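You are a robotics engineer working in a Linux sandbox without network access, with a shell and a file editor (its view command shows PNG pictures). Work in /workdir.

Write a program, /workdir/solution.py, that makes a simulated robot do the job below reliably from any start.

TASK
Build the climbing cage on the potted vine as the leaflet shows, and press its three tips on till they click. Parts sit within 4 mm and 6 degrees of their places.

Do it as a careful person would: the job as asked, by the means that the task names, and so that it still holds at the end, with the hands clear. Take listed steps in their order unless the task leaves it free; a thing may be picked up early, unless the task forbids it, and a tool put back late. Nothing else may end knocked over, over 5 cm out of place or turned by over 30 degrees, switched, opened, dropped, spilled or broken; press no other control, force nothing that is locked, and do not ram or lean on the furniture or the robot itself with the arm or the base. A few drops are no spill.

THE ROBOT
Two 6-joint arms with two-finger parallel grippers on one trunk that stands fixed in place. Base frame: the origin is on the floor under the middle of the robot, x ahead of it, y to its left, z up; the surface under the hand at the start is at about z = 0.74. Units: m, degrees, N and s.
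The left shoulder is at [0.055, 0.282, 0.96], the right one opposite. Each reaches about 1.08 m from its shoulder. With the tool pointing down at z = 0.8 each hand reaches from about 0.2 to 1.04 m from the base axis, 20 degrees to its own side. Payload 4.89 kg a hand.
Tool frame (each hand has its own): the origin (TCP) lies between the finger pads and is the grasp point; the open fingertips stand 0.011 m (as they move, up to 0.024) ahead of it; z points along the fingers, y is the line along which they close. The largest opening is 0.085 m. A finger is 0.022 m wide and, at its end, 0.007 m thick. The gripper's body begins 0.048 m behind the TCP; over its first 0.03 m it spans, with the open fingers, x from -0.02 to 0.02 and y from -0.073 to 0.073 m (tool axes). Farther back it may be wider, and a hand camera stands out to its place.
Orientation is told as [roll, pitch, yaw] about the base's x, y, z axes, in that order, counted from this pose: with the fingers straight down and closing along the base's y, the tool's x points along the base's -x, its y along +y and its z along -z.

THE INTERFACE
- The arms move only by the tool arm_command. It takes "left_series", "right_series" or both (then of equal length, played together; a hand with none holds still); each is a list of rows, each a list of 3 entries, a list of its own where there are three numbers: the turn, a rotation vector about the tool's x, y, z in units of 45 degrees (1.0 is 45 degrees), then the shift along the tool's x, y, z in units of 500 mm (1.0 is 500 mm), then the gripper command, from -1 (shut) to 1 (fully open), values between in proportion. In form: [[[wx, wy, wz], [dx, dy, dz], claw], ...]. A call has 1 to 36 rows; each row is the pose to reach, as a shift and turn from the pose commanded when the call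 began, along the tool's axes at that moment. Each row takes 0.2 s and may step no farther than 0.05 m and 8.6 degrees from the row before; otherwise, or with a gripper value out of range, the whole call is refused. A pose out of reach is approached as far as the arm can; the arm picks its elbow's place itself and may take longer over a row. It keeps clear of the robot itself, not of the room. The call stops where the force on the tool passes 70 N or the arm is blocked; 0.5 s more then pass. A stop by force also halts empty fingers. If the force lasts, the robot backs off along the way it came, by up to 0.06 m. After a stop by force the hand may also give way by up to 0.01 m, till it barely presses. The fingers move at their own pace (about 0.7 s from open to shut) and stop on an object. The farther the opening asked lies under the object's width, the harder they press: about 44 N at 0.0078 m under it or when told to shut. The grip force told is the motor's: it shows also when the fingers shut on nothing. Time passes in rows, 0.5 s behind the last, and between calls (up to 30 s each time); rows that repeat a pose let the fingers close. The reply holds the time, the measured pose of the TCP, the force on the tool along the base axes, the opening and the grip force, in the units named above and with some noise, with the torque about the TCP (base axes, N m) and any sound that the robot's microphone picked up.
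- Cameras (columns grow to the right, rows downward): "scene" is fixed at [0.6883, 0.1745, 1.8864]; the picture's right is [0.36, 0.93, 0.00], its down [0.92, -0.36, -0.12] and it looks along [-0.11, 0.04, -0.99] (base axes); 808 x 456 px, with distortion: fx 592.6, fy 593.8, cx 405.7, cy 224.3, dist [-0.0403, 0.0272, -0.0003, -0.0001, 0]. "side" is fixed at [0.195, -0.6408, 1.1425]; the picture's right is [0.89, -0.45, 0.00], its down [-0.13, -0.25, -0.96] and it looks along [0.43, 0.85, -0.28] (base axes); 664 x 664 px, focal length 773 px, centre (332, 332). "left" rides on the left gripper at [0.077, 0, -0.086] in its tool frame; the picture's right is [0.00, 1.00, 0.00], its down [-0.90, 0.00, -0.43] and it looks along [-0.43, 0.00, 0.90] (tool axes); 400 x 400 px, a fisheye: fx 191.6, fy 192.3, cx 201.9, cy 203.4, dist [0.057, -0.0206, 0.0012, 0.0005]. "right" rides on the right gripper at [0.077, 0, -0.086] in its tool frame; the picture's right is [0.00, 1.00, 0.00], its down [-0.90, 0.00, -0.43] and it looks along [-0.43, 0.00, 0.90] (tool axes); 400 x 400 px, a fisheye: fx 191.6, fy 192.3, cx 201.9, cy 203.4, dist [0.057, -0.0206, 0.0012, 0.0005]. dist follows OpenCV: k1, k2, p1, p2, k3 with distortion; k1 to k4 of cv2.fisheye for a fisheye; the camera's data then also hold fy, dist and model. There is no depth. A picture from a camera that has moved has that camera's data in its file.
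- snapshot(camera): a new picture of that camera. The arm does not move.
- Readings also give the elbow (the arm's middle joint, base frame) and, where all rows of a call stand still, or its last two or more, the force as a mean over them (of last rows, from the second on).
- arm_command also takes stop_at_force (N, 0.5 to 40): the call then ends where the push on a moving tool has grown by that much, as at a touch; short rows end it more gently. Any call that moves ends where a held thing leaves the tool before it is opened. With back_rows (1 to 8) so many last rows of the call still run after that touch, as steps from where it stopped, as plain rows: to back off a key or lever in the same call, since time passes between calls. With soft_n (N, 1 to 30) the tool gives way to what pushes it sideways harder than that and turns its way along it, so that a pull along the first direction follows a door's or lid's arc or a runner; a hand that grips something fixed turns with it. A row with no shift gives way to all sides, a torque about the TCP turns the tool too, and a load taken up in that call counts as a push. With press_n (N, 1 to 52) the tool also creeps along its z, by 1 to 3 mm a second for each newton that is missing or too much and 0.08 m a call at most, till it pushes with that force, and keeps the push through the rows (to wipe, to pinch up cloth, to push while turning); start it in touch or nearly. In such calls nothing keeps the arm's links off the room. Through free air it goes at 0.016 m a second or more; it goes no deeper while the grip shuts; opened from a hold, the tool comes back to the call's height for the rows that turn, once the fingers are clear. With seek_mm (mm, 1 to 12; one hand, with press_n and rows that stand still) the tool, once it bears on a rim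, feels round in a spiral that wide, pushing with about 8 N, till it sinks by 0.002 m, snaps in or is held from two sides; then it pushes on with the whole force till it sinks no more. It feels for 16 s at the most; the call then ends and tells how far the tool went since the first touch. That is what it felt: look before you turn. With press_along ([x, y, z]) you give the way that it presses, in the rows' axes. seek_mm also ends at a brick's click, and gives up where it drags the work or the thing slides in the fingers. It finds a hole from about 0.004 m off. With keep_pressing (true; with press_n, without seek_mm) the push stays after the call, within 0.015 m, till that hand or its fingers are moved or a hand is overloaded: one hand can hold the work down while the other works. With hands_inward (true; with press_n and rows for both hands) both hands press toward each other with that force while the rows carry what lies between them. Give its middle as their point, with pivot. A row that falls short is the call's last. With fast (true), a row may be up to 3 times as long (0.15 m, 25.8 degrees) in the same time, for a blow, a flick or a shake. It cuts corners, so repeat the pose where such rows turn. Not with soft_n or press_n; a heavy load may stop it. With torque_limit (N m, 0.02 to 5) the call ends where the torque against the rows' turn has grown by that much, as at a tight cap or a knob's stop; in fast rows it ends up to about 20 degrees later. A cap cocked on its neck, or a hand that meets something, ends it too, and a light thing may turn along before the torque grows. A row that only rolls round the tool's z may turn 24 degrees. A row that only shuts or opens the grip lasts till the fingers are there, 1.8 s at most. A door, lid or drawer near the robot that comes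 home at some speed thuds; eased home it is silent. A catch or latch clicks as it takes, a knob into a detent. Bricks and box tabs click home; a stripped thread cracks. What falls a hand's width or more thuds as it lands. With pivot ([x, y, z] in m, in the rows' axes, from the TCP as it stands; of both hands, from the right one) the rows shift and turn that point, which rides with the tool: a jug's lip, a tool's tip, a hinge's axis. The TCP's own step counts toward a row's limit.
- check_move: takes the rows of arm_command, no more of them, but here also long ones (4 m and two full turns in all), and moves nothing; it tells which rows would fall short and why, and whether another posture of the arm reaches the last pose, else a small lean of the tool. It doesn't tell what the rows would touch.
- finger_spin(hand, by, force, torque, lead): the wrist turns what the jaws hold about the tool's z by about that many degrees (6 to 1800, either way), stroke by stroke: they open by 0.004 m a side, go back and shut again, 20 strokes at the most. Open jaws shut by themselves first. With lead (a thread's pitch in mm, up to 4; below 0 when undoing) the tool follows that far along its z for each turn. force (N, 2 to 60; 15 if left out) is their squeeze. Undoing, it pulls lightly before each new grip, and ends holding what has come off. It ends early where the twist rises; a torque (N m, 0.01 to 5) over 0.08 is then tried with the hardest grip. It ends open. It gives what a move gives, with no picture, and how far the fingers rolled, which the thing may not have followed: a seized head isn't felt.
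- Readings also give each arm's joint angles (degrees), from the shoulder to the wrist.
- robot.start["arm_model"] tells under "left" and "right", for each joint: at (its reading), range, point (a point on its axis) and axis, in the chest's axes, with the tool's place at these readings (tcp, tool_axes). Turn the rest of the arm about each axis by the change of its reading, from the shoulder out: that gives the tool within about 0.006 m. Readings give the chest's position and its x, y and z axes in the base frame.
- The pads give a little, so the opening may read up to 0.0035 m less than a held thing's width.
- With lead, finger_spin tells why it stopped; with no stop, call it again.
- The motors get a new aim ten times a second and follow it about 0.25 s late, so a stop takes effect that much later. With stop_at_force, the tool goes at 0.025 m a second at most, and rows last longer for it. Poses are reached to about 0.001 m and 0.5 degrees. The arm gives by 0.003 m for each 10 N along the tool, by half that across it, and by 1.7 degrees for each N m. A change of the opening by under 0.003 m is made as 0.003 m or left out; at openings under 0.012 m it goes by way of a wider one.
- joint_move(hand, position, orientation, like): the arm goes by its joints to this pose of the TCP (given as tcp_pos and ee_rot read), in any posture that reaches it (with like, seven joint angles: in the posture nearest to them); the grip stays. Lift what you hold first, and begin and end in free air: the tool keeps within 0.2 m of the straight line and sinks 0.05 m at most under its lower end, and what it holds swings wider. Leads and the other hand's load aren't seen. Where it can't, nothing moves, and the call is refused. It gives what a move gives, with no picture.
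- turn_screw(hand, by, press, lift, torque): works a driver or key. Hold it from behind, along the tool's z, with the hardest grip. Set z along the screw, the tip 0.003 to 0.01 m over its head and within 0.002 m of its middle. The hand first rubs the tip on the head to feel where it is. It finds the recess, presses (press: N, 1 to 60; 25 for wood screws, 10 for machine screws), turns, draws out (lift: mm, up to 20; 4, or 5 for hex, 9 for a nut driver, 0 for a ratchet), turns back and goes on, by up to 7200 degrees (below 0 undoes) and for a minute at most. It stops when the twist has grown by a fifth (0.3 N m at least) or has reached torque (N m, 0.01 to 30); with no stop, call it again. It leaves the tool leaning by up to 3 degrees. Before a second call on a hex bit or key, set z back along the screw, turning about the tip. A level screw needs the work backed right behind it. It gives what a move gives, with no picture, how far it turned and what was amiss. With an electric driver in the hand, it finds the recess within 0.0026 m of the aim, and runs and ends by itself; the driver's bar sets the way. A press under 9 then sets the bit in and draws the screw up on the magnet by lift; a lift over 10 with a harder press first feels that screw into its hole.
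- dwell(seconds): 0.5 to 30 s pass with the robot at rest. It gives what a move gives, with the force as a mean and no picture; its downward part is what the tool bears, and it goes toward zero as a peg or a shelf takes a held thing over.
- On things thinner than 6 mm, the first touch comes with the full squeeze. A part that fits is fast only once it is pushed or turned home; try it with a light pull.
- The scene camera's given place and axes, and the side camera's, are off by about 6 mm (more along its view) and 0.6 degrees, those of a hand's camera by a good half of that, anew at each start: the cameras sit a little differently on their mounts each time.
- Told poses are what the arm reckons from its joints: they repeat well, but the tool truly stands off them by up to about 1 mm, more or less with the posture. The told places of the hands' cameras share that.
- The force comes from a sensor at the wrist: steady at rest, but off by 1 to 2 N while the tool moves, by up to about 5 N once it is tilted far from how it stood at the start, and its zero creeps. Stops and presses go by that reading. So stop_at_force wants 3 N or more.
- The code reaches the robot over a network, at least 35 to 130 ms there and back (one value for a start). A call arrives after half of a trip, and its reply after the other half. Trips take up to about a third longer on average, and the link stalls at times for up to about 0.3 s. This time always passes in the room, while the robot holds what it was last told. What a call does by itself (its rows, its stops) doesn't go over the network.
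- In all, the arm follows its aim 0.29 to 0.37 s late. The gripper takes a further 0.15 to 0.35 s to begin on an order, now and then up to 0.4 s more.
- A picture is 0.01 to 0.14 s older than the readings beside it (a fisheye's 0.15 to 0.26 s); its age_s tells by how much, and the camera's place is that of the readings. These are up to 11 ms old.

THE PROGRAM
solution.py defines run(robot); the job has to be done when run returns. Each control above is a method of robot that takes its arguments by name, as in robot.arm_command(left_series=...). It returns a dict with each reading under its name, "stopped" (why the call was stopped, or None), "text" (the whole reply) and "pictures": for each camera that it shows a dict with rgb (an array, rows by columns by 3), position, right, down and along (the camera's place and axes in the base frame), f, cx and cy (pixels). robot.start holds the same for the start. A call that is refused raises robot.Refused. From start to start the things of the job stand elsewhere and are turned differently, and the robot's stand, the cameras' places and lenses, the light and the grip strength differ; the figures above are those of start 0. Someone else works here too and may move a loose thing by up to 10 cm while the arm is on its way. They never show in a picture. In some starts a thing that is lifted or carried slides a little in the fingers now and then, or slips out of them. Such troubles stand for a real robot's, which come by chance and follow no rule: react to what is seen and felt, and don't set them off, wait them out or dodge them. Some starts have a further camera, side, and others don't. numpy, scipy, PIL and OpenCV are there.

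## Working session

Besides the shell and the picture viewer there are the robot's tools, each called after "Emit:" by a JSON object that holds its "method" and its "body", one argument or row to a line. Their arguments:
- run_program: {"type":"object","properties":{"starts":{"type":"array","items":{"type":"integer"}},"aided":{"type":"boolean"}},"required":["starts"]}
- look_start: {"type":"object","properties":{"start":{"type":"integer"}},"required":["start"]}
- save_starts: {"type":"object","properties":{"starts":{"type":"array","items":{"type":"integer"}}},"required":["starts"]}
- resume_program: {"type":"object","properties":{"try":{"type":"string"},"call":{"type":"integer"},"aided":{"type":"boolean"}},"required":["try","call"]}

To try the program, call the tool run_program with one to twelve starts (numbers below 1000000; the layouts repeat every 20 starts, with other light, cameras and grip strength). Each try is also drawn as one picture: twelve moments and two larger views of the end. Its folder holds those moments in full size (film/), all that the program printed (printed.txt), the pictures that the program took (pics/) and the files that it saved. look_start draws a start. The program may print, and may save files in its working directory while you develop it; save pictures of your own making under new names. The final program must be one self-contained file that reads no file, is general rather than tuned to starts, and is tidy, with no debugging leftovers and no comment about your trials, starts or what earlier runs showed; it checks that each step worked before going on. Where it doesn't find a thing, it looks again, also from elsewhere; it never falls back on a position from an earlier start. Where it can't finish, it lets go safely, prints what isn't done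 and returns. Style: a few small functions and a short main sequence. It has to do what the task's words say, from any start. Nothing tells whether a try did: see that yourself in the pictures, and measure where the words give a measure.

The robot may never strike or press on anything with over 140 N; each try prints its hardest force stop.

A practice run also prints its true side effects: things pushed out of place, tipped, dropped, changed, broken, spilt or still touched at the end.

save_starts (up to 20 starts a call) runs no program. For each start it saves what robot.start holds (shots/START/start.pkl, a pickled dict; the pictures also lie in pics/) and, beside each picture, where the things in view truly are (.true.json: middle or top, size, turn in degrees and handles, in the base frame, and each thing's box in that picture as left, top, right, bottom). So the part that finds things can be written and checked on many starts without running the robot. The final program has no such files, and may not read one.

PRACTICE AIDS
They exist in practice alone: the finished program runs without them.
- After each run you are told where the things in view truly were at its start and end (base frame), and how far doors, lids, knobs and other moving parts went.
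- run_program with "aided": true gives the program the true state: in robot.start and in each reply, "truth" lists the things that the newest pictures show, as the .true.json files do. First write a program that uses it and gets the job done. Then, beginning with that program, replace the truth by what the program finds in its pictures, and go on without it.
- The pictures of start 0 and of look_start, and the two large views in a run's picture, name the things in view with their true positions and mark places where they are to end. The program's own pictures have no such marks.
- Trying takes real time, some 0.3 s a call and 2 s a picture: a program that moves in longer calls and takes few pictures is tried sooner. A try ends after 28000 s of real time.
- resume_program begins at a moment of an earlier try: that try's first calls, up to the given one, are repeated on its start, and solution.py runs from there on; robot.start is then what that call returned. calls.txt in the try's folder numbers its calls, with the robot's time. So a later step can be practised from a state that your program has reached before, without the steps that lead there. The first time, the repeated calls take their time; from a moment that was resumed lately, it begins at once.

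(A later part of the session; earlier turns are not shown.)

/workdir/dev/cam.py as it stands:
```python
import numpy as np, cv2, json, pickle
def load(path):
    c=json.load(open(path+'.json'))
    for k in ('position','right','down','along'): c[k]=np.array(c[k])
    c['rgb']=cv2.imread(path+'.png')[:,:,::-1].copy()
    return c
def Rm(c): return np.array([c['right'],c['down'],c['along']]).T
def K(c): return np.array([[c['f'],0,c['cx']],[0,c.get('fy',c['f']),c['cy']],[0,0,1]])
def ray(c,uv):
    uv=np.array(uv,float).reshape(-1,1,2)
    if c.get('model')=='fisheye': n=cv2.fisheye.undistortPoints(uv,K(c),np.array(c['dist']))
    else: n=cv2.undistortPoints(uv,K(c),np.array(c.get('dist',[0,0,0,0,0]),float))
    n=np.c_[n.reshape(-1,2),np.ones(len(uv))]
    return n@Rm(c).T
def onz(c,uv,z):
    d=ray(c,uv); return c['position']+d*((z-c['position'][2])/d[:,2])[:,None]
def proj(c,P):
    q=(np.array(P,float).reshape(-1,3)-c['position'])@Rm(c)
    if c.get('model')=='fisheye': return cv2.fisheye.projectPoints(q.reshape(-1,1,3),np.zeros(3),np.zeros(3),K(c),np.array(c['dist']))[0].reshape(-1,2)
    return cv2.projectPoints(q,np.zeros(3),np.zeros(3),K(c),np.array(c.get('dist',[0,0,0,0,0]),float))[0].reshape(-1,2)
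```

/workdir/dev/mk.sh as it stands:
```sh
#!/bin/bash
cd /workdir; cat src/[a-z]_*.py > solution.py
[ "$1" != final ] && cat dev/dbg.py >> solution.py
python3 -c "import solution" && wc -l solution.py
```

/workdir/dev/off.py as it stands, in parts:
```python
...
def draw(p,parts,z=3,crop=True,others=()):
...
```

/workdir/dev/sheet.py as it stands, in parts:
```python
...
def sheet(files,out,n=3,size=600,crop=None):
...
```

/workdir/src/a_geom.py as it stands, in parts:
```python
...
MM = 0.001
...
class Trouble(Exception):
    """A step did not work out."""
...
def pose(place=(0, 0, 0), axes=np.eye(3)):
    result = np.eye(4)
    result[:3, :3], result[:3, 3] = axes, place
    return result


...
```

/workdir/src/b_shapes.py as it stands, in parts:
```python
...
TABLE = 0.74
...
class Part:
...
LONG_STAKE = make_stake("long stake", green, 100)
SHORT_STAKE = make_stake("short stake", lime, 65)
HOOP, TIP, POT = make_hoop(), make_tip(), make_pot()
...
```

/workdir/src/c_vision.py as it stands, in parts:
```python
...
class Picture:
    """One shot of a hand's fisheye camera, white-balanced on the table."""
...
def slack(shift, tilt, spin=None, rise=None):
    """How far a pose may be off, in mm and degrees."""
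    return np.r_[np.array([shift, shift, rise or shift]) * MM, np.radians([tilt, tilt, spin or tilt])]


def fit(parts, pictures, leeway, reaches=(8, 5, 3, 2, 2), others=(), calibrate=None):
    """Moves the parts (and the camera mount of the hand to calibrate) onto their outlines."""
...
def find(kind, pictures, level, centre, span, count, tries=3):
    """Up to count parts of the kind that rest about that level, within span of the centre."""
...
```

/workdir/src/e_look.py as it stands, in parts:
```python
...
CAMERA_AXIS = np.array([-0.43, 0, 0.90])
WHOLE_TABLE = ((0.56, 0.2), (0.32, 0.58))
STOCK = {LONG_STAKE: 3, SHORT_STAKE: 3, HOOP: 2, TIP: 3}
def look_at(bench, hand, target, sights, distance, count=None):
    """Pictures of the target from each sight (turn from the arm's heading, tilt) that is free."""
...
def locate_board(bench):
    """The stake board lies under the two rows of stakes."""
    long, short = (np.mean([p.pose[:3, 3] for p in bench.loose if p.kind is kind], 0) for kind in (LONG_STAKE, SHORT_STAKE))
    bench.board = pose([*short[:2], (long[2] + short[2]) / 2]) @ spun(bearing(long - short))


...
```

```bash
cd /workdir; cat src/e_look.py src/f_task.py; cat dev/dbg.py dev/off.py dev/sheet.py
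```

```text
# ---------------------------------------------------------------- looking round

CAMERA_PLACE = np.array([0.077, 0, -0.086])
CAMERA_AXIS = np.array([-0.43, 0, 0.90])
WHOLE_TABLE = ((0.56, 0.2), (0.32, 0.58))
STOCK = {LONG_STAKE: 3, SHORT_STAKE: 3, HOOP: 2, TIP: 3}


def look_at(bench, hand, target, sights, distance, count=None):
    """Pictures of the target from each sight (turn from the arm's heading, tilt) that is free."""
    make_way(bench, hand)
    if hand.opening < WIDE:
        hand.grip(WIDE)
    space, pictures = Space(bench, hand, WIDE), []
    heading = hand.posture(pose(target, TOOL_DOWN))[2]
    for swing, tilt in sights:
        axes = tool_axes(heading + swing, tilt)
        tools = (pose(target - axes @ (d * CAMERA_AXIS + CAMERA_PLACE), axes) for d in distance + np.arange(0, 0.15, 0.02))
        tool = next((tool for tool in tools if space.room(tool) > 20 * MM and tool[2, 3] > TABLE + 0.07), None)
        if tool is not None and len(pictures) != count:
            travel(bench, hand, tool)
            pictures.append(hand.look())
    return pictures


def locate_pot(bench):
    """Finds the pot from high up, with whatever is mounted on it."""
    pictures = []
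    for hand in bench.hands:
        make_way(bench, hand)
        hand.grip(WIDE)
        for across in (0.17, 0.02):
            hand.move(pose([0.47, 0.16 + hand.side * across, 1.11], tool_axes(0, 0)))
            pictures.append(hand.look())
    found = find(POT, pictures, TABLE + 85 * MM, (0.56, 0.17), (0.28, 0.33), 1)
    if not found:
        raise Trouble("the potted vine is not to be seen")
    bench.pot = found[0]


def take_stock(bench, kinds):
    """Finds the loose parts of these kinds anew, all over the table."""
    pictures = {}
    for hand in bench.hands:
        targets = [np.array([0.60, bench.pot.pose[1, 3] + hand.side * across, TABLE]) for across in (0.16, 0.38)]
        pictures[hand] = [picture for target, swing in zip(targets, (25, -25))
                          for picture in look_at(bench, hand, target, [(-hand.side * swing, 10)], 0.33)]
    left, right = bench.hands
    bench.loose = [part for part in bench.loose if part.kind not in kinds]
    for kind in kinds:
        missing = STOCK[kind] - sum(part.kind is kind for _, part in bench.mounted)
        bench.loose += find(kind, pictures[left if kind is HOOP else right], TABLE + 13 * MM, *WHOLE_TABLE, missing)


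def calibrate(bench, hand, parts):
    """Finds how the camera sits on the hand by looking at the same parts from several sides."""
    target = np.mean([part.middle for part in parts], 0)
    sights = [(-70, 0), (-20, 30), (0, -20), (30, 30), (80, 0)]
    pictures = look_at(bench, hand, target, sights, 0.19)
    fit(parts, pictures, slack(10, 5), (12, 8, 6, 4, 3, 2, 2), calibrate=hand)
    if len(pictures) < 4 or min(part.match for part in parts) < 0.55:
        hand.mount = np.eye(4)
        raise Trouble(f"the {hand.name} camera's views don't agree")


def locate_board(bench):
    """The stake board lies under the two rows of stakes."""
    long, short = (np.mean([p.pose[:3, 3] for p in bench.loose if p.kind is kind], 0) for kind in (LONG_STAKE, SHORT_STAKE))
    bench.board = pose([*short[:2], (long[2] + short[2]) / 2]) @ spun(bearing(long - short))


def get_ready(bench):
    left, right = bench.hands
    for hand in bench.hands:
        hand.move(hand.rest)
    locate_pot(bench)
    take_stock(bench, list(STOCK))
    calibrate(bench, right, [part for part in bench.loose if part.kind.shoulder])
    calibrate(bench, left, sorted((p for p in bench.loose if p.kind is HOOP), key=lambda p: p.middle[1])[:1])
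    locate_board(bench)
    pictures = look_at(bench, right, bench.pot.middle, [(-35, 15), (35, 15), (0, 15)], 0.19, 2)
    fit([bench.pot], pictures, slack(10, 0.01, 10, 3))


def inspect(bench, hand, part):
    """Looks at a loose part from close by and gives its exact pose."""
    sights = [(-40, 12), (40, 12), (0, 0), (-80, 0), (80, 0)]
    pictures = look_at(bench, hand, part.middle, sights, 0.17, 2)
    found = find(part.kind, pictures, TABLE + 13 * MM, part.middle[:2], (0.09, 0.09), 3, 10)
    found = [p for p in found if np.linalg.norm(p.middle - part.middle) < 25 * MM and p.match > 0.55]
    if not found:
        raise Trouble(f"the {part.kind.name} is not where it was")
    part.pose, part.match = found[0].pose, found[0].match
    return pictures


# ---------------------------------------------------------------- taking and placing

def backed(tool, distance):
    return tool @ pose(-distance * UP)


def keel_down(part):
    """A round part's pose, spun so that its x axis points as far down as it can."""
    if part.kind is HOOP or lean(part.pose) < 10:
        return part.pose
    return part.pose @ spun(bearing(-part.pose[2, :2]))


def span(kind, grasp):
    """How wide the part is between the pads."""
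    return 28 * MM if abs(grasp[2, 1]) > 0.7 else kind.width


def best_goal(bench, hand, kind, grasp, goals, rise):
    """The best of the goal poses for a part held so: (merit, goal)."""
    space = Space(bench, hand, span(kind, grasp) + 10 * MM)
    tools = [goal @ grasp for goal in goals]
    merits = [space.merit(tool, shifted(tool, rise * UP), backed(tool, 50 * MM)) for tool in tools]
    return max(merits), goals[int(np.argmax(merits))]


def best_grasp(bench, hand, part, grasps, goals):
    """The grasp that has the most room both here and at one of the goals, or None."""
    options, start = [], keel_down(part)
    for cost, grasp in grasps:
        space, tool = Space(bench, hand, span(part.kind, grasp) + 12 * MM, [part]), start @ grasp
        options.append((space.merit(tool, backed(tool, 50 * MM), shifted(tool, 40 * MM * UP)) - cost, grasp))
    options = sorted((o for o in options if o[0] > -np.inf), key=lambda o: -o[0])[:8]
    options = [(merit + best_goal(bench, hand, part.kind, grasp, goals, 70 * MM)[0], grasp) for merit, grasp in options]
    merit, grasp = max(options, key=lambda o: o[0], default=(-np.inf, None))
    return grasp if merit > -np.inf else None


def pick_up(bench, hand, part, grasp, pictures):
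    tool, width = keel_down(part) @ grasp, span(part.kind, grasp)
    hand.opening = width + 12 * MM
    travel(bench, hand, backed(tool, 50 * MM))
    picture = hand.look()
    seen = Part(part.kind, part.pose)
    fit([seen], [picture], slack(1.5, 2), (4, 3, 2))
    if seen.match < 0.45 or np.linalg.norm(seen.middle - part.middle) > 3 * MM:
        raise Trouble(f"the {part.kind.name} is not where it was")
    hand.move(backed(tool, 25 * MM), step=10 * MM)
    if hand.feel(tool, 6, 2 * MM) > 4 * MM:
        raise Trouble(f"something is in the way of the fingers at the {part.kind.name}")
    held = np.linalg.inv(hand.tool) @ keel_down(part)
    hand.grip(0)
    if abs(hand.read("finger_gap") - width) > 3.5 * MM:
        raise Trouble(f"the fingers missed the {part.kind.name}")
    bench.loose.remove(part)
    part.pose, part.held, hand.load = held, True, part
    hand.move(shifted(hand.tool, 25 * MM * UP), step=4 * MM)
    hand.move(shifted(hand.tool, 25 * MM * UP), step=10 * MM)
    check_load(hand, hand.look())


def check_load(hand, picture, others=()):
    """Sees how the part sits in the fingers now."""
    part = hand.load
    if hand.read("finger_gap") < part.kind.width - 4 * MM:
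        raise Trouble(f"the {part.kind.name} slipped out")
    fit([part], [picture], slack(1.5, 2), (6, 4, 3, 2, 2), others)


def let_go(hand):
    """Opens the fingers a little and draws them back; gives the part that was held."""
    part, hand.load = hand.load, None
    part.pose, part.held = hand.tool @ part.pose, False
    hand.grip(float(hand.read("finger_gap")) + 10 * MM)
    hand.move(backed(hand.tool, 50 * MM), step=8 * MM)
    return part


def free_spots(bench, hand, kind):
    """Poses for laying a part on the bare table in front, the way that suits mounting it."""
    balls, spots = bench.obstacles(), []
    size = np.ptp(kind.core, axis=0).max() / 2 + 50 * MM
    for x, across in product((0.40, 0.34), (0.12, 0.2, 0.28, 0.36)):
        place = np.array([x, hand.base[1] - hand.side * across, TABLE])
        if np.linalg.norm(balls[:, :2] - place[:2], axis=1).min() > size and bench.floor(place[None] + [size, 0, 0]) < TABLE + 5 * MM:
            spots.append(place)
    lying, rest = (0, 0) if kind is HOOP else (90, kind.width / 2)
    return [pose(place + (rest + drop) * UP, turn("yz", lying, heading)) @ pose(-kind.core.mean(0)[2] * UP * (kind is not HOOP))
            for place in spots[:2] for drop in (1.5 * MM, 6 * MM) for heading in (0, 60, -60)]


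def lay_down(bench, hand):
    part = hand.load
    spots = free_spots(bench, hand, part.kind)
    low = [spot for spot in spots if spot[2, 3] < spots[0][2, 3] + MM]
    grasp = np.linalg.inv(part.pose)
    merit, spot = best_goal(bench, hand, part.kind, grasp, low, 50 * MM)
    if merit == -np.inf:
        merit, spot = best_goal(bench, hand, part.kind, grasp, spots, 50 * MM)
    travel(bench, hand, shifted(spot @ grasp, 30 * MM * UP))
    hand.feel(shifted(spot @ grasp, -1.5 * MM * UP), 4)
    bench.loose.append(let_go(hand))


def seats(bench, kind, post):
    return [bench.seat(kind, post)[0] @ spun(a) for a in range(0, 360, 120 if kind is HOOP else 15)]


def next_post(bench, hand, kind):
    """The farthest post that still lacks such a part."""
    if kind is HOOP:
        return None
    free = set(range(3)) - {post for post, part in bench.mounted if part.kind is kind}
    return max(free, key=lambda post: np.linalg.norm(bench.seat(kind, post)[0][:3, 3] - hand.base))


def fetch(bench, kind):
    """Takes a part of the kind in a grasp fit for mounting it, after laying it elsewhere if need be."""
    parts = sorted((p for p in bench.loose if p.kind is kind), key=lambda p: p.middle[1])
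    if not parts:
        raise Trouble(f"no {kind.name} is to be seen")
    part = parts[0]
    hand = bench.hands[int(part.middle[1] < bench.pot.middle[1])]
    for _ in range(3):
        pictures = inspect(bench, hand, part)
        grasp = best_grasp(bench, hand, part, kind.grasps, seats(bench, kind, next_post(bench, hand, kind)))
        if grasp is not None:
            pick_up(bench, hand, part, grasp, pictures)
            return hand
        grasp = best_grasp(bench, hand, part, kind.rough_grasps, free_spots(bench, hand, kind))
        if grasp is None:
            break
        pick_up(bench, hand, part, grasp, pictures)
        lay_down(bench, hand)
    raise Trouble(f"there is no room to take the {kind.name}")


def line_up(bench, hand, post):
    """Brings the held part right over its spigots; gives the tool's pose for the part seated."""
    part, pictures = hand.load, []
    seat, standing = bench.seat(part.kind, post)
    merit, goal = best_goal(bench, hand, part.kind, np.linalg.inv(part.pose), seats(bench, part.kind, post), 70 * MM)
    if merit == -np.inf:
        raise Trouble(f"there is no room to mount the {part.kind.name}")
    spin = np.linalg.inv(seat) @ goal
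    for above in (40 * MM, 12 * MM):
        tool = shifted(seat @ spin @ np.linalg.inv(part.pose), (standing + above) * UP)
        travel(bench, hand, tool) if not pictures else hand.move(tool, step=8 * MM)
        pictures.append(hand.look())
        check_load(hand, pictures[-1], bench.cage())
        carriers = bench.carriers(part.kind, post)
        fit(carriers, pictures, slack(2, 0.01, 2, 0.5) if carriers == [bench.pot] else slack(2, 1, 1, 0.5), (6, 4, 3, 2, 2),
            [p for p in bench.cage() + [part] if p not in carriers])
        seat, _ = bench.seat(part.kind, post)
    tool = seat @ spin @ np.linalg.inv(part.pose)
    hand.move(shifted(tool, (standing + 6 * MM) * UP), step=3 * MM)
    hand.move(shifted(tool, (standing + 3 * MM) * UP), step=3 * MM)
    return tool


def mount(bench, hand):
    kind = hand.load.kind
    post = next_post(bench, hand, kind)
    tool = line_up(bench, hand, post)
    short = hand.feel(shifted(tool, -2 * MM * UP), 5)
    if kind is TIP:
        hand.feel(shifted(tool, -8 * MM * UP), 35, 0.5 * MM)
    part = let_go(hand)
    bench.mounted.append((post, part))
    fit([part], [hand.look()], slack(3, 3), (6, 4, 3, 2, 2), bench.cage()[:-1])


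def run(robot):
    bench = Bench(robot)
    get_ready(bench)
    for kind in LEAFLET:
        mount(bench, fetch(bench, kind))
    for hand in bench.hands:
        park(bench, hand)

# ======== debugging hooks (not part of the final program)
import pickle, sys, traceback, time as _time
np.set_printoptions(precision=1,suppress=True,linewidth=200)
_log=open('log.txt','w'); _pics=[]; _state={}
def L(*a): print(*a,file=_log,flush=True)
def _d(p):
    return f"{p.kind.name}{'*' if p.held else ''} {p.pose[:3,3]*1e3} lean {lean(p.pose):.1f}/{bearing(p.pose[:3,2]):.0f} x{bearing(p.pose[:3,0]):.1f} m{p.match:.2f}/{p.edges}"
_follow=Hand.follow
def follow(s,path,**o):
    r=_follow(s,path,**o); e=s.tool@np.linalg.inv(path[-1])
    snd=[l for l in s.reply['text'].split('\n') if not l.startswith(('time','left','right','chest','stopped'))]
    L(f"  t{s.reply['time']} {s.name[0]} n{len(path)} {o or ''} at {s.tool[:3,3]*1e3} err {(s.tool[:3,3]-path[-1][:3,3])*1e3} F{s.read('ft_force')} gap {s.read('finger_gap')*1e3:.1f} j6 {s.read('joint angles')[6]:.0f}/{s.posture(s.tool)[3]:.0f}",(s.reply['stopped'] or '')[:90],snd or '')
    return r
Hand.follow=follow
_grip=Hand.grip
def grip(s,o):
    _grip(s,o); L(f"  grip {o*1e3:.0f} gap {s.read('finger_gap')*1e3:.1f} F{s.read('ft_force')}")
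Hand.grip=grip
_pinit=Picture.__init__
def pinit(s,hand,data):
    _pinit(s,hand,data); s.no=len(_pics)
    _pics.append(dict(name=hand.name,tool=hand.tool,gap=float(hand.read('finger_gap')),data={k:v for k,v in data.items()},mount=hand.mount.copy(),t=hand.reply['time']))
    with open(f'p{s.no:03d}.pkl','wb') as f: pickle.dump(_pics[-1],f)
Picture.__init__=pinit
_fit=fit; _quiet=[0]; _fits=[]
def fit(parts,pictures,*a,**k):
    before=[p.pose.copy() for p in parts]; r=_fit(parts,pictures,*a,**k)
    if not _quiet[0]:
        oth=a[2] if len(a)>2 else k.get('others',())
        _fits.append(dict(pics=[p.no for p in pictures],parts=[(p.kind.name,p.held,b,p.pose.copy()) for p,b in zip(parts,before)],others=[(p.kind.name,p.held,p.pose.copy()) for p in oth]))
        for p,b in zip(parts,before): L(f' fit#{len(_fits)-1}',[q.no for q in pictures],_d(p),'moved',(p.pose[:3,3]-b[:3,3])*1e3,f"{np.degrees(np.arccos(min(1,p.pose[:3,2]@b[:3,2]))):.1f}deg")
        if k.get('calibrate'): m=k['calibrate'].mount; L(' mount',m[:3,3]*1e3,Rotation.from_matrix(m[:3,:3]).as_rotvec(degrees=True))
    return r
_find=find
def find(kind,pictures,*a,**k):
    _quiet[0]+=1
    try: r=_find(kind,pictures,*a,**k)
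    finally: _quiet[0]-=1
    _fits.append(dict(pics=[p.no for p in pictures],parts=[(p.kind.name,p.held,p.pose.copy(),p.pose.copy()) for p in r],others=[]))
    L(f' find#{len(_fits)-1}',kind.name,[q.no for q in pictures],'; '.join(_d(p) for p in r)); return r
def _wrap(name):
    f=globals()[name]
    def g(*a,**k):
        L('==',name,*[x.name if isinstance(x,(Kind,Hand)) else _d(x) for x in a if isinstance(x,(Kind,Hand,Part))])
        if a and isinstance(a[0],Bench): _state['bench']=a[0]
        try: return f(*a,**k)
        except Trouble as e:
            if not getattr(e,'said',0): L('!! TROUBLE',name,e); _state.setdefault('tr',[]).append(str(e)); e.said=1
            raise
    globals()[name]=g
for _n in ('get_ready','locate_pot','take_stock','calibrate','fetch','inspect','pick_up','lay_down','mount','line_up','let_go','recover','press_home','check_seat','find_cage'):
    if _n in globals(): _wrap(_n)
_run=run
def run(robot):
    try: _run(robot)
    except Exception: L(traceback.format_exc()); print(traceback.format_exc()[-600:])
    finally:
        pickle.dump(_fits,open('fits.pkl','wb')); print('troubles',_state.get('tr'),'mounted',len(_state['bench'].mounted),'pics',len(_pics),'cpu',round(_time.process_time()))
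import sys,glob,json,time,pickle; sys.path.insert(0,'/workdir/dev')
import os; os.chdir('/workdir')
for f in ('a_geom','b_shapes','c_vision'): exec(compile(open(f'/workdir/src/{f}.py').read(),f,'exec'))
from cam import load
from sheet import sheet
np.set_printoptions(precision=2,suppress=True,linewidth=170)
NOM=pose([.077,0,-.086],np.array([[0,1,0],[-.9026,0,-.4305],[-.4305,0,.9026]]).T)
class FH:
    def __init__(s): s.mount=np.eye(4); s.gap=.085
    def read(s,w): return s.gap
def pic(h,f,gap=.085):
    c=load(f[:-4]); h.gap=gap
    h.tool=pose(c['position'],np.array([c['right'],c['down'],c['along']]).T)@np.linalg.inv(NOM)
    p=Picture(h,c); p.raw=c['rgb']; return p
def T(s):
    o={}
    for c in ['scene','side','left','right']:
        for t in json.load(open(f'shots/{s%20}/pics/000_{c}.true.json'))['things']: o[(t['name'],tuple(t['centre']))]=t
    return list(o.values())
def draw(p,parts,z=3,crop=True,others=()):
    im=cv2.resize((255*(p.raw/255.)**.7).astype(np.uint8),None,fx=z,fy=z,interpolation=cv2.INTER_CUBIC); al=[]
    m=cv2.resize(p.open_view,None,fx=z,fy=z,interpolation=cv2.INTER_NEAREST); im[m==0,2]=np.maximum(im[m==0,2],90)
    for part in parts:
        pts,px,out,_=outline(p,part,silhouette(p,[q for q in [*parts,*others] if q.kind.colour is part.kind.colour]))
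        if not len(px): continue
        off,ok=edge_offsets(p,part.kind.colour,px,out,2)
        for uv,o,k in zip(px,off,ok):
            a=(uv+.5)*z; al.append(a); cv2.circle(im,(int(a[0]),int(a[1])),1 if z>2 else 0,(255,255,255) if k and abs(o)<1 else (255,0,255),-1)
    if not crop or not al: return im
    al=np.array(al); c=(al.min(0)+al.max(0))/2; h=(np.ptp(al,axis=0).max()/2+10*z)
    return cv2.getRectSubPix(im,(int(2*h),int(2*h)),tuple(c))
import sys
from PIL import Image, ImageDraw
def sheet(files,out,n=3,size=600,crop=None):
    rows=(len(files)+n-1)//n
    im=Image.new('RGB',(size*n,size*rows))
    for j,f in enumerate(files):
        a=Image.open(f) if isinstance(f,str) else Image.fromarray(f)
        if crop: a=a.crop(crop)
        k=size/max(a.size); a=a.resize((int(a.size[0]*k),int(a.size[1]*k)),Image.BICUBIC)
        if isinstance(f,str): ImageDraw.Draw(a).text((3,3),f.split('/')[-1],fill=(255,255,0))
        im.paste(a,((j%n)*size,(j//n)*size))
    im.save(out)
if __name__=='__main__':
    sheet(sys.argv[3:],'/workdir/v/a.png',int(sys.argv[1]),int(sys.argv[2]))
```

```bash
cd /workdir; dev/mk.sh
```

```text
986 solution.py
```

Emit:
{"method": "run_program", "body": {
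  "starts": [0]
}}

```text
start 0: the program ran to its end; ended at 71 s after 46 calls; force stops 0; side effects: none; picture: runs/005_start0/film.png
truly, at the start (base frame, m): potted vine middle [0.599, 0.157, 0.825], turned 26.0 degrees; long stake middle [0.648, -0.008, 0.813], turned -90.0 degrees; long stake middle [0.648, -0.07, 0.813], turned -90.0 degrees; long stake middle [0.648, -0.132, 0.813], turned -90.0 degrees; cage hoop middle [0.597, 0.622, 0.755], turned 136.0 degrees; short stake middle [0.59, -0.008, 0.795], turned -90.0 degrees; short stake middle [0.59, -0.07, 0.795], turned -90.0 degrees; short stake middle [0.59, -0.132, 0.795], turned -90.0 degrees; cage hoop middle [0.538, 0.393, 0.755], turned 108.0 degrees; stake tip middle [0.521, -0.039, 0.759], turned -158.0 degrees; stake tip middle [0.494, -0.087, 0.753], turned -96.0 degrees; stake tip middle [0.672, -0.18, 0.75], turned -155.0 degrees; stake board middle [0.59, -0.07, 0.753], turned -90.0 degrees; name plate middle [0.775, 0.39, 1.41], turned -90.0 degrees; tea towel middle [0.806, -0.232, 0.763], its own corners [[0.816, -0.094, 0.741], [0.737, -0.239, 0.741], [0.878, -0.34, 0.741], [0.884, -0.2, 0.752]], 23% lying open; hoop board middle [0.579, 0.468, 0.744], turned -90.0 degrees
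truly, at the end (base frame, m): potted vine middle [0.599, 0.157, 0.825], turned 26.0 degrees; long stake middle [0.648, -0.008, 0.813], turned -90.0 degrees; long stake middle [0.648, -0.07, 0.813], turned -90.0 degrees; long stake middle [0.648, -0.132, 0.813], turned -88.0 degrees; cage hoop middle [0.597, 0.622, 0.755], turned 136.0 degrees; short stake middle [0.59, -0.008, 0.795], turned -90.0 degrees; short stake middle [0.59, -0.07, 0.795], turned -90.0 degrees; short stake middle [0.59, -0.132, 0.795], turned -90.0 degrees; cage hoop middle [0.538, 0.393, 0.755], turned 108.0 degrees; stake tip middle [0.521, -0.039, 0.759], turned -158.0 degrees; stake tip middle [0.494, -0.087, 0.753], turned -96.0 degrees; stake tip middle [0.672, -0.18, 0.75], turned -155.0 degrees; stake board middle [0.59, -0.07, 0.753], turned -90.0 degrees; tea towel middle [0.806, -0.232, 0.763], its own corners [[0.816, -0.094, 0.741], [0.737, -0.239, 0.741], [0.878, -0.34, 0.741], [0.884, -0.2, 0.752]], 23% lying open; yellow t-shirt middle [0.808, 0.074, 0.772], its own corners (two of the hem, then the upper outer ends) [[0.729, 0.07, 0.741], [0.801, 0.078, 0.741], [0.857, -0.024, 0.741], [0.753, 0.151, 0.741]], the middle of its top edge [0.892, 0.052, 0.745], 20% lying open; hoop board middle [0.579, 0.468, 0.744], turned -90.0 degrees
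run
    get_ready(bench)
    ~~~~~~~~~^^^^^^^
  File "solution.py", line 974, in g
    try: return f(*a,**k)
                ~^^^^^^^^
  File "solution.py", line 730, in get_ready
    calibrate(bench, right, [part for part in bench.loose if part.kind.shoulder])
    ~~~~~~~~~^^^^^^^^^^^^^^^^^^^^^^^^^^^^^^^^^^^^^^^^^^^^^^^^^^^^^^^^^^^^^^^^^^^^
  File "solution.py", line 974, in g
    try: return f(*a,**k)
                ~^^^^^^^^
  File "solution.py", line 715, in calibrate
    raise Trouble(f"the {hand.name} camera's views don't agree")
<run_path>.Trouble: the right camera's views don't agree

troubles ["the right camera's views don't agree"] mounted 0 pics 13 cpu 6
```

```bash
cd /workdir; ls runs/005_start0 | head -30; cat runs/005_start0/log.txt | cut -c1-420
```

```text
calls.txt
film
film.png
fits.pkl
log.txt
p000.pkl
p001.pkl
p002.pkl
p003.pkl
p004.pkl
p005.pkl
p006.pkl
p007.pkl
p008.pkl
p009.pkl
p010.pkl
p011.pkl
p012.pkl
pics
printed.txt
solution.py
== get_ready
  t2.5 l n9  at [ 399.4  509.9 1080.4] err [-0.6 -0.1  0.4] F[0.1 0.1 0.1] gap 85.2 j6 -38/-37  
  t4.5 r n6  at [ 400.  -330.1 1079.9] err [ 0.  -0.1 -0.1] F[0.5 0.  0. ] gap 85.2 j6 -8/8  
== locate_pot
  grip 85 gap 85.2 F[-0.2  0.4  0.3]
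  t7.5 l n7  at [ 470.8  329.9 1109.3] err [ 0.8 -0.1 -0.7] F[-0.4  0.8  0.3] gap 85.2 j6 -6/-6  
  t10.7 l n6  at [ 471.1  180.3 1110.1] err [1.1 0.3 0.1] F[0.  0.7 0.4] gap 85.2 j6 14/14  
  t15.0 l n12  at [ 398.1  509.  1081.2] err [-1.9 -1.   1.2] F[0.1 0.  0.2] gap 85.2 j6 -37/-37  
  grip 85 gap 85.2 F[0.9 0.4 0.9]
  t18.9 r n11  at [ 469.7  -10.1 1109.8] err [-0.3 -0.1 -0.2] F[ 0.2 -0.2  0.1] gap 85.2 j6 32/-32  
  t22.0 r n6  at [ 470.1  140.4 1110.4] err [0.1 0.4 0.4] F[-0.1  0.   0. ] gap 85.2 j6 43/-43  
 find#0 potted vine [0, 1, 2, 3] potted vine [592.  156.4 746.1] lean 0.0/-88 x-123.2 m0.44/176
== take_stock
  t28.1 r n16  at [ 399.7 -330.2 1080. ] err [-0.3 -0.2  0. ] F[-0.5 -0.3  0.4] gap 85.2 j6 -8/8  
  t30.5 l n8  at [507.1 355.  935.1] err [ 0.5  1.3 -1.4] F[-0.4  1.3  0.6] gap 85.2 j6 -33/-33  
  t35.1 l n13  at [537.6 458.3 936.6] err [0.6 0.2 0.1] F[0.  0.5 0.4] gap 85.2 j6 32/33  
  t38.9 l n9  at [ 400.5  508.8 1080.1] err [ 0.5 -1.2  0.1] F[0.  0.4 0.3] gap 85.2 j6 -37/-37  
  t41.8 r n11  at [536.2 -82.2 935.3] err [-0.9 -0.1 -1.2] F[ 0.2 -0.4  0.8] gap 85.2 j6 -31/31  
  t46.1 r n12  at [ 505.7 -192.3  935.9] err [ 1.1 -0.6 -0.6] F[-0.1  0.6 -0.1] gap 85.2 j6 32/-32  
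 find#1 long stake [6, 7] long stake [654.4 -65.9 742.3] lean 4.2/27 x-10.0 m0.95/230; long stake [653.1  -2.2 744.9] lean 1.2/38 x1.5 m0.91/257; long stake [ 637.1 -133.3  775.4] lean 84.9/8 x15.7 m0.70/139
 find#2 short stake [6, 7] short stake [591.2 -68.2 745. ] lean 2.8/37 x1.0 m0.91/192; short stake [592.3  -3.5 746.5] lean 1.5/-120 x2.1 m0.90/179; short stake [ 587.7 -132.1  753.1] lean 0.5/-160 x0.5 m0.70/152
 find#3 hoop [4, 5] hoop [602.2 626.1 737. ] lean 1.7/174 x16.2 m0.70/456; hoop [539.  384.9 747.2] lean 3.0/162 x107.7 m0.60/539
 find#4 tip [6, 7] tip [ 672.1 -189.2  755.2] lean 72.7/128 x159.1 m0.98/95; tip [484.2 -89.  763.8] lean 114.9/4 x-179.6 m0.82/103; tip [518.1 -33.7 761.8] lean 58.9/-85 x-126.6 m0.80/86
== calibrate right
  t52.5 r n7  at [615.8 -48.2 914.2] err [-0.3  0.7 -0.7] F[ 0.  -0.1 -0.1] gap 85.2 j6 72/-72  
  t56.9 r n12  at [567.9 -66.  877. ] err [ 0.6 -0.1  0.6] F[ 0.3 -0.3  0.4] gap 85.2 j6 24/-24  
  t60.8 r n10  at [649.2 -58.2 915.5] err [-0.6  0.1  0.4] F[ 0.7 -0.7 -0.2] gap 85.2 j6 -0/0  
  t65.2 r n12  at [ 600.8 -101.2  865. ] err [ 0.2  0.2 -0.1] F[ 1.  -0.5 -0.1] gap 85.2 j6 -36/36  
  t69.5 r n12  at [634.1 -87.  914.7] err [-0.1  0.1 -0.2] F[0.  0.8 0.3] gap 85.2 j6 -82/82  
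 fit#5 [8, 9, 10, 11, 12] long stake [648.7 -70.3 748.5] lean 0.1/-96 x-10.2 m0.66/481 moved [-5.7 -4.4  6.3] 4.3deg
 fit#5 [8, 9, 10, 11, 12] long stake [648.3  -8.  748.3] lean 0.2/17 x0.6 m0.88/659 moved [-4.8 -5.8  3.4] 1.0deg
 fit#5 [8, 9, 10, 11, 12] long stake [ 641.6 -132.3  778.2] lean 86.5/6 x14.9 m0.11/82 moved [4.5 1.  2.9] 2.5deg
 fit#5 [8, 9, 10, 11, 12] short stake [590.2 -70.7 748. ] lean 0.1/55 x1.8 m0.89/528 moved [-1.  -2.5  2.9] 2.7deg
 fit#5 [8, 9, 10, 11, 12] short stake [590.2  -8.2 748. ] lean 0.3/125 x1.7 m0.92/491 moved [-2.1 -4.8  1.6] 1.6deg
 fit#5 [8, 9, 10, 11, 12] short stake [ 590.6 -133.3  748.5] lean 0.3/151 x1.0 m0.89/530 moved [ 2.9 -1.2 -4.6] 0.4deg
 mount [-2.2 -1.8  1. ] [-0.3  0.1 -0. ]
!! TROUBLE calibrate the right camera's views don't agree
Traceback (most recent call last):
  File "solution.py", line 983, in run
    try: _run(robot)
         ~~~~^^^^^^^
  File "solution.py", line 923, in run
    get_ready(bench)
    ~~~~~~~~~^^^^^^^
  File "solution.py", line 974, in g
    try: return f(*a,**k)
                ~^^^^^^^^
  File "solution.py", line 730, in get_ready
    calibrate(bench, right, [part for part in bench.loose if part.kind.shoulder])
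    ~~~~~~~~~^^^^^^^^^^^^^^^^^^^^^^^^^^^^^^^^^^^^^^^^^^^^^^^^^^^^^^^^^^^^^^^^^^^^
  File "solution.py", line 974, in g
    try: return f(*a,**k)
                ~^^^^^^^^
  File "solution.py", line 715, in calibrate
    raise Trouble(f"the {hand.name} camera's views don't agree")
<run_path>.Trouble: the right camera's views don't agree
```

```bash
cd /workdir; cat > dev/rv.py <<'EOF'
from off import *
KINDS={k.name:k for k in (LONG_STAKE,SHORT_STAKE,HOOP,TIP,POT)}
class RH:
    def __init__(s,d): s.name=d['name']; s.tool=d['tool']; s.mount=d['mount']; s.gap=d['gap']
    def read(s,w): return s.gap
def rundir(r):
    return r if os.path.isdir(r) else sorted(glob.glob(f'runs/{r}*'))[-1]
def rp(r,n,mount=None):
    d=pickle.load(open(f'{rundir(r)}/p{n:03d}.pkl','rb')); h=RH(d)
    if mount is not None: h.mount=mount
    p=Picture(h,d['data']); p.raw=d['data']['rgb']; p.t=d['t']; return p
def lastmount(r,name):
    for f in sorted(glob.glob(f'{rundir(r)}/p[0-9]*.pkl'))[::-1]:
        d=pickle.load(open(f,'rb'))
        if d['name']==name: return d['mount']
def show(r,nos,crop=True,size=500,ncol=3):
    fits=pickle.load(open(f'{rundir(r)}/fits.pkl','rb')); ims=[]
    for no in nos:
        if no.startswith('p'): ims.append(draw(rp(r,int(no[1:])),[],crop=False)); continue
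        f=fits[int(no)]
        for n in f['pics']:
            p=rp(r,n)
            if f.get('mount') is not None: p.hand.mount=f['mount']
            ims.append(draw(p,[Part(KINDS[k],b,h) for k,h,a,b in f['parts']],crop=crop,others=[Part(KINDS[k],b,h) for k,h,b in f['others']]))
    sheet(ims,'v/a.png',min(ncol,len(ims)),size)
if __name__=='__main__':
    a=sys.argv[1:]; crop='-f' not in a; a=[x for x in a if x!='-f']
    size=int(os.environ.get('S',500)); show(a[0],a[1:],crop,size,int(os.environ.get('N',3)))
EOF
sed -i "s/_fits.append(dict(pics=\[p.no for p in pictures\],parts=\[(p.kind.name,p.held,b/_fits.append(dict(mount=k['calibrate'].mount if k.get('calibrate') else None,pics=[p.no for p in pictures],parts=[(p.kind.name,p.held,b/" dev/dbg.py
python3 dev/rv.py 005 -f 0 1
```

```text
(no output)
```

View /workdir/v/a.png

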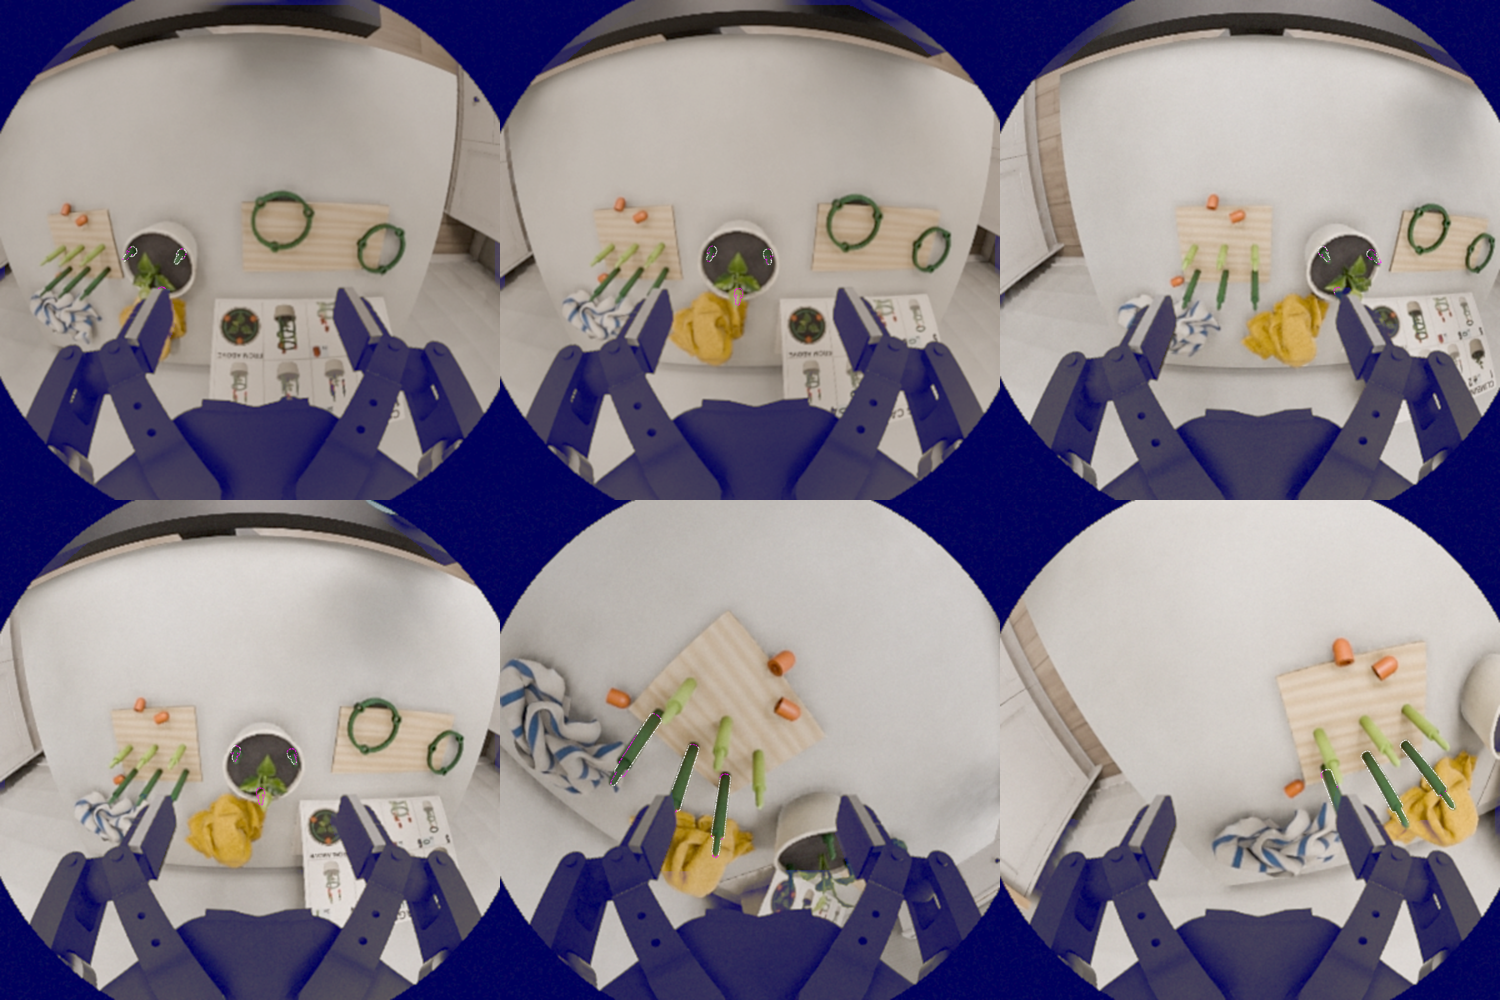

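```bash
cd /workdir; python3 - <<'EOF'
import re
s=open('src/e_look.py').read()
s=s.replace("CAMERA_AXIS = np.array([-0.43, 0, 0.90])","CLEAR_SIGHT = np.array([-0.15, 0, 0.99])    # from the camera, well clear of the fingers")
s=s.replace("d * CAMERA_AXIS","d * CLEAR_SIGHT")
a=s.index("def take_stock"); b=s.index("def locate_board")
s=s[:a]+'''def survey(bench, hand):
    """Pictures of the hand's side of the table."""
    targets = [np.array([0.62, bench.pot.pose[1, 3] + hand.side * across, TABLE]) for across in (0.12, 0.27, 0.40)]
    return [picture for target, sight in zip(targets, ((-35 * hand.side, 20), (0, 0), (35 * hand.side, 20)))
            for picture in look_at(bench, hand, target, [sight], 0.30)]


def take_stock(bench, kind, pictures):
    """Finds the loose parts of the kind anew."""
    missing = STOCK[kind] - sum(part.kind is kind for _, part in bench.mounted)
    found = find(kind, pictures, TABLE + 13 * MM, *WHOLE_TABLE, missing)
    bench.loose = [part for part in bench.loose if part.kind is not kind] + found
    return found


def calibrate(bench, hand, parts):
    """Finds how the camera sits on the hand by looking at the same parts from several sides."""
    target = np.mean([part.middle for part in parts], 0)
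    sights = [(-70, 15), (-20, 40), (0, -10), (30, 40), (80, 15)]
    pictures = look_at(bench, hand, target, sights, 0.2)
    fit(parts, pictures, slack(10, 5), (12, 8, 6, 4, 3, 2, 2), calibrate=hand)
    if len(pictures) < 4 or min(part.match for part in parts) < 0.55:
        hand.mount = np.eye(4)
        raise Trouble(f"the {hand.name} camera's views don't agree")
    return pictures


'''+s[b:]
a=s.index("    take_stock(bench, list(STOCK))"); b=s.index("    locate_board(bench)\n    pictures")
s=s[:a]+'''    pictures = survey(bench, left)
    calibrate(bench, left, take_stock(bench, HOOP, pictures)[:1])
    take_stock(bench, HOOP, pictures)
    pictures = survey(bench, right)
    take_stock(bench, LONG_STAKE, pictures)
    pictures += calibrate(bench, right, take_stock(bench, SHORT_STAKE, pictures))
    take_stock(bench, LONG_STAKE, pictures)
    take_stock(bench, TIP, pictures)
'''+s[b:]
s=s.replace("[(-35, 15), (35, 15), (0, 15)], 0.19, 2)","[(-35, 25), (35, 25), (0, 25)], 0.19, 2)")
s=s.replace("sights = [(-40, 12), (40, 12), (0, 0), (-80, 0), (80, 0)]","sights = [(-40, 25), (40, 25), (0, 0), (-80, 10), (80, 10)]")
open('src/e_look.py','w').write(s)
EOF
dev/mk.sh
```

```text
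993 solution.py
```

Emit:
{"method": "run_program", "body": {
  "starts": [0]
}}

```text
start 0: the program ran to its end; ended at 238 s after 140 calls; force stops 0; side effects: none; picture: runs/006_start0/film.png
truly, at the start (base frame, m): potted vine middle [0.599, 0.157, 0.825], turned 26.0 degrees; long stake middle [0.648, -0.008, 0.813], turned -90.0 degrees; long stake middle [0.648, -0.07, 0.813], turned -90.0 degrees; long stake middle [0.648, -0.132, 0.813], turned -90.0 degrees; cage hoop middle [0.597, 0.622, 0.755], turned 136.0 degrees; short stake middle [0.59, -0.008, 0.795], turned -90.0 degrees; short stake middle [0.59, -0.07, 0.795], turned -90.0 degrees; short stake middle [0.59, -0.132, 0.795], turned -90.0 degrees; cage hoop middle [0.538, 0.393, 0.755], turned 108.0 degrees; stake tip middle [0.521, -0.039, 0.759], turned -158.0 degrees; stake tip middle [0.494, -0.087, 0.753], turned -96.0 degrees; stake tip middle [0.672, -0.18, 0.75], turned -155.0 degrees; stake board middle [0.59, -0.07, 0.753], turned -90.0 degrees; name plate middle [0.775, 0.39, 1.41], turned -90.0 degrees; tea towel middle [0.806, -0.232, 0.763], its own corners [[0.816, -0.094, 0.741], [0.737, -0.239, 0.741], [0.878, -0.34, 0.741], [0.884, -0.2, 0.752]], 23% lying open; hoop board middle [0.579, 0.468, 0.744], turned -90.0 degrees
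truly, at the end (base frame, m): potted vine middle [0.599, 0.157, 0.825], turned 26.0 degrees; long stake middle [0.576, 0.206, 0.894], turned 1.0 degrees; long stake middle [0.648, -0.07, 0.813], turned -90.0 degrees; long stake middle [0.654, 0.153, 0.894], turned -106.0 degrees; cage hoop middle [0.597, 0.622, 0.755], turned 136.0 degrees; short stake middle [0.59, -0.008, 0.795], turned -90.0 degrees; short stake middle [0.59, -0.07, 0.795], turned -90.0 degrees; short stake middle [0.59, -0.132, 0.795], turned -90.0 degrees; cage hoop middle [0.538, 0.393, 0.755], turned 108.0 degrees; stake tip middle [0.521, -0.039, 0.759], turned -158.0 degrees; stake tip middle [0.494, -0.087, 0.753], turned -96.0 degrees; stake tip middle [0.672, -0.18, 0.75], turned -155.0 degrees; hoop board middle [0.579, 0.468, 0.744], turned -90.0 degrees; cage leaflet middle [0.83, 0.454, 0.873], turned -91.0 degrees
n.py", line 990, in run
    try: _run(robot)
         ~~~~^^^^^^^
  File "solution.py", line 932, in run
    mount(bench, fetch(bench, kind))
                 ~~~~~^^^^^^^^^^^^^
  File "solution.py", line 981, in g
    try: return f(*a,**k)
                ~^^^^^^^^
  File "solution.py", line 880, in fetch
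    pictures = inspect(bench, hand, part)
  File "solution.py", line 981, in g
    try: return f(*a,**k)
                ~^^^^^^^^
  File "solution.py", line 751, in inspect
    raise Trouble(f"the {part.kind.name} is not where it was")
<run_path>.Trouble: the long stake is not where it was

troubles ['the long stake is not where it was'] mounted 2 pics 38 cpu 21
```

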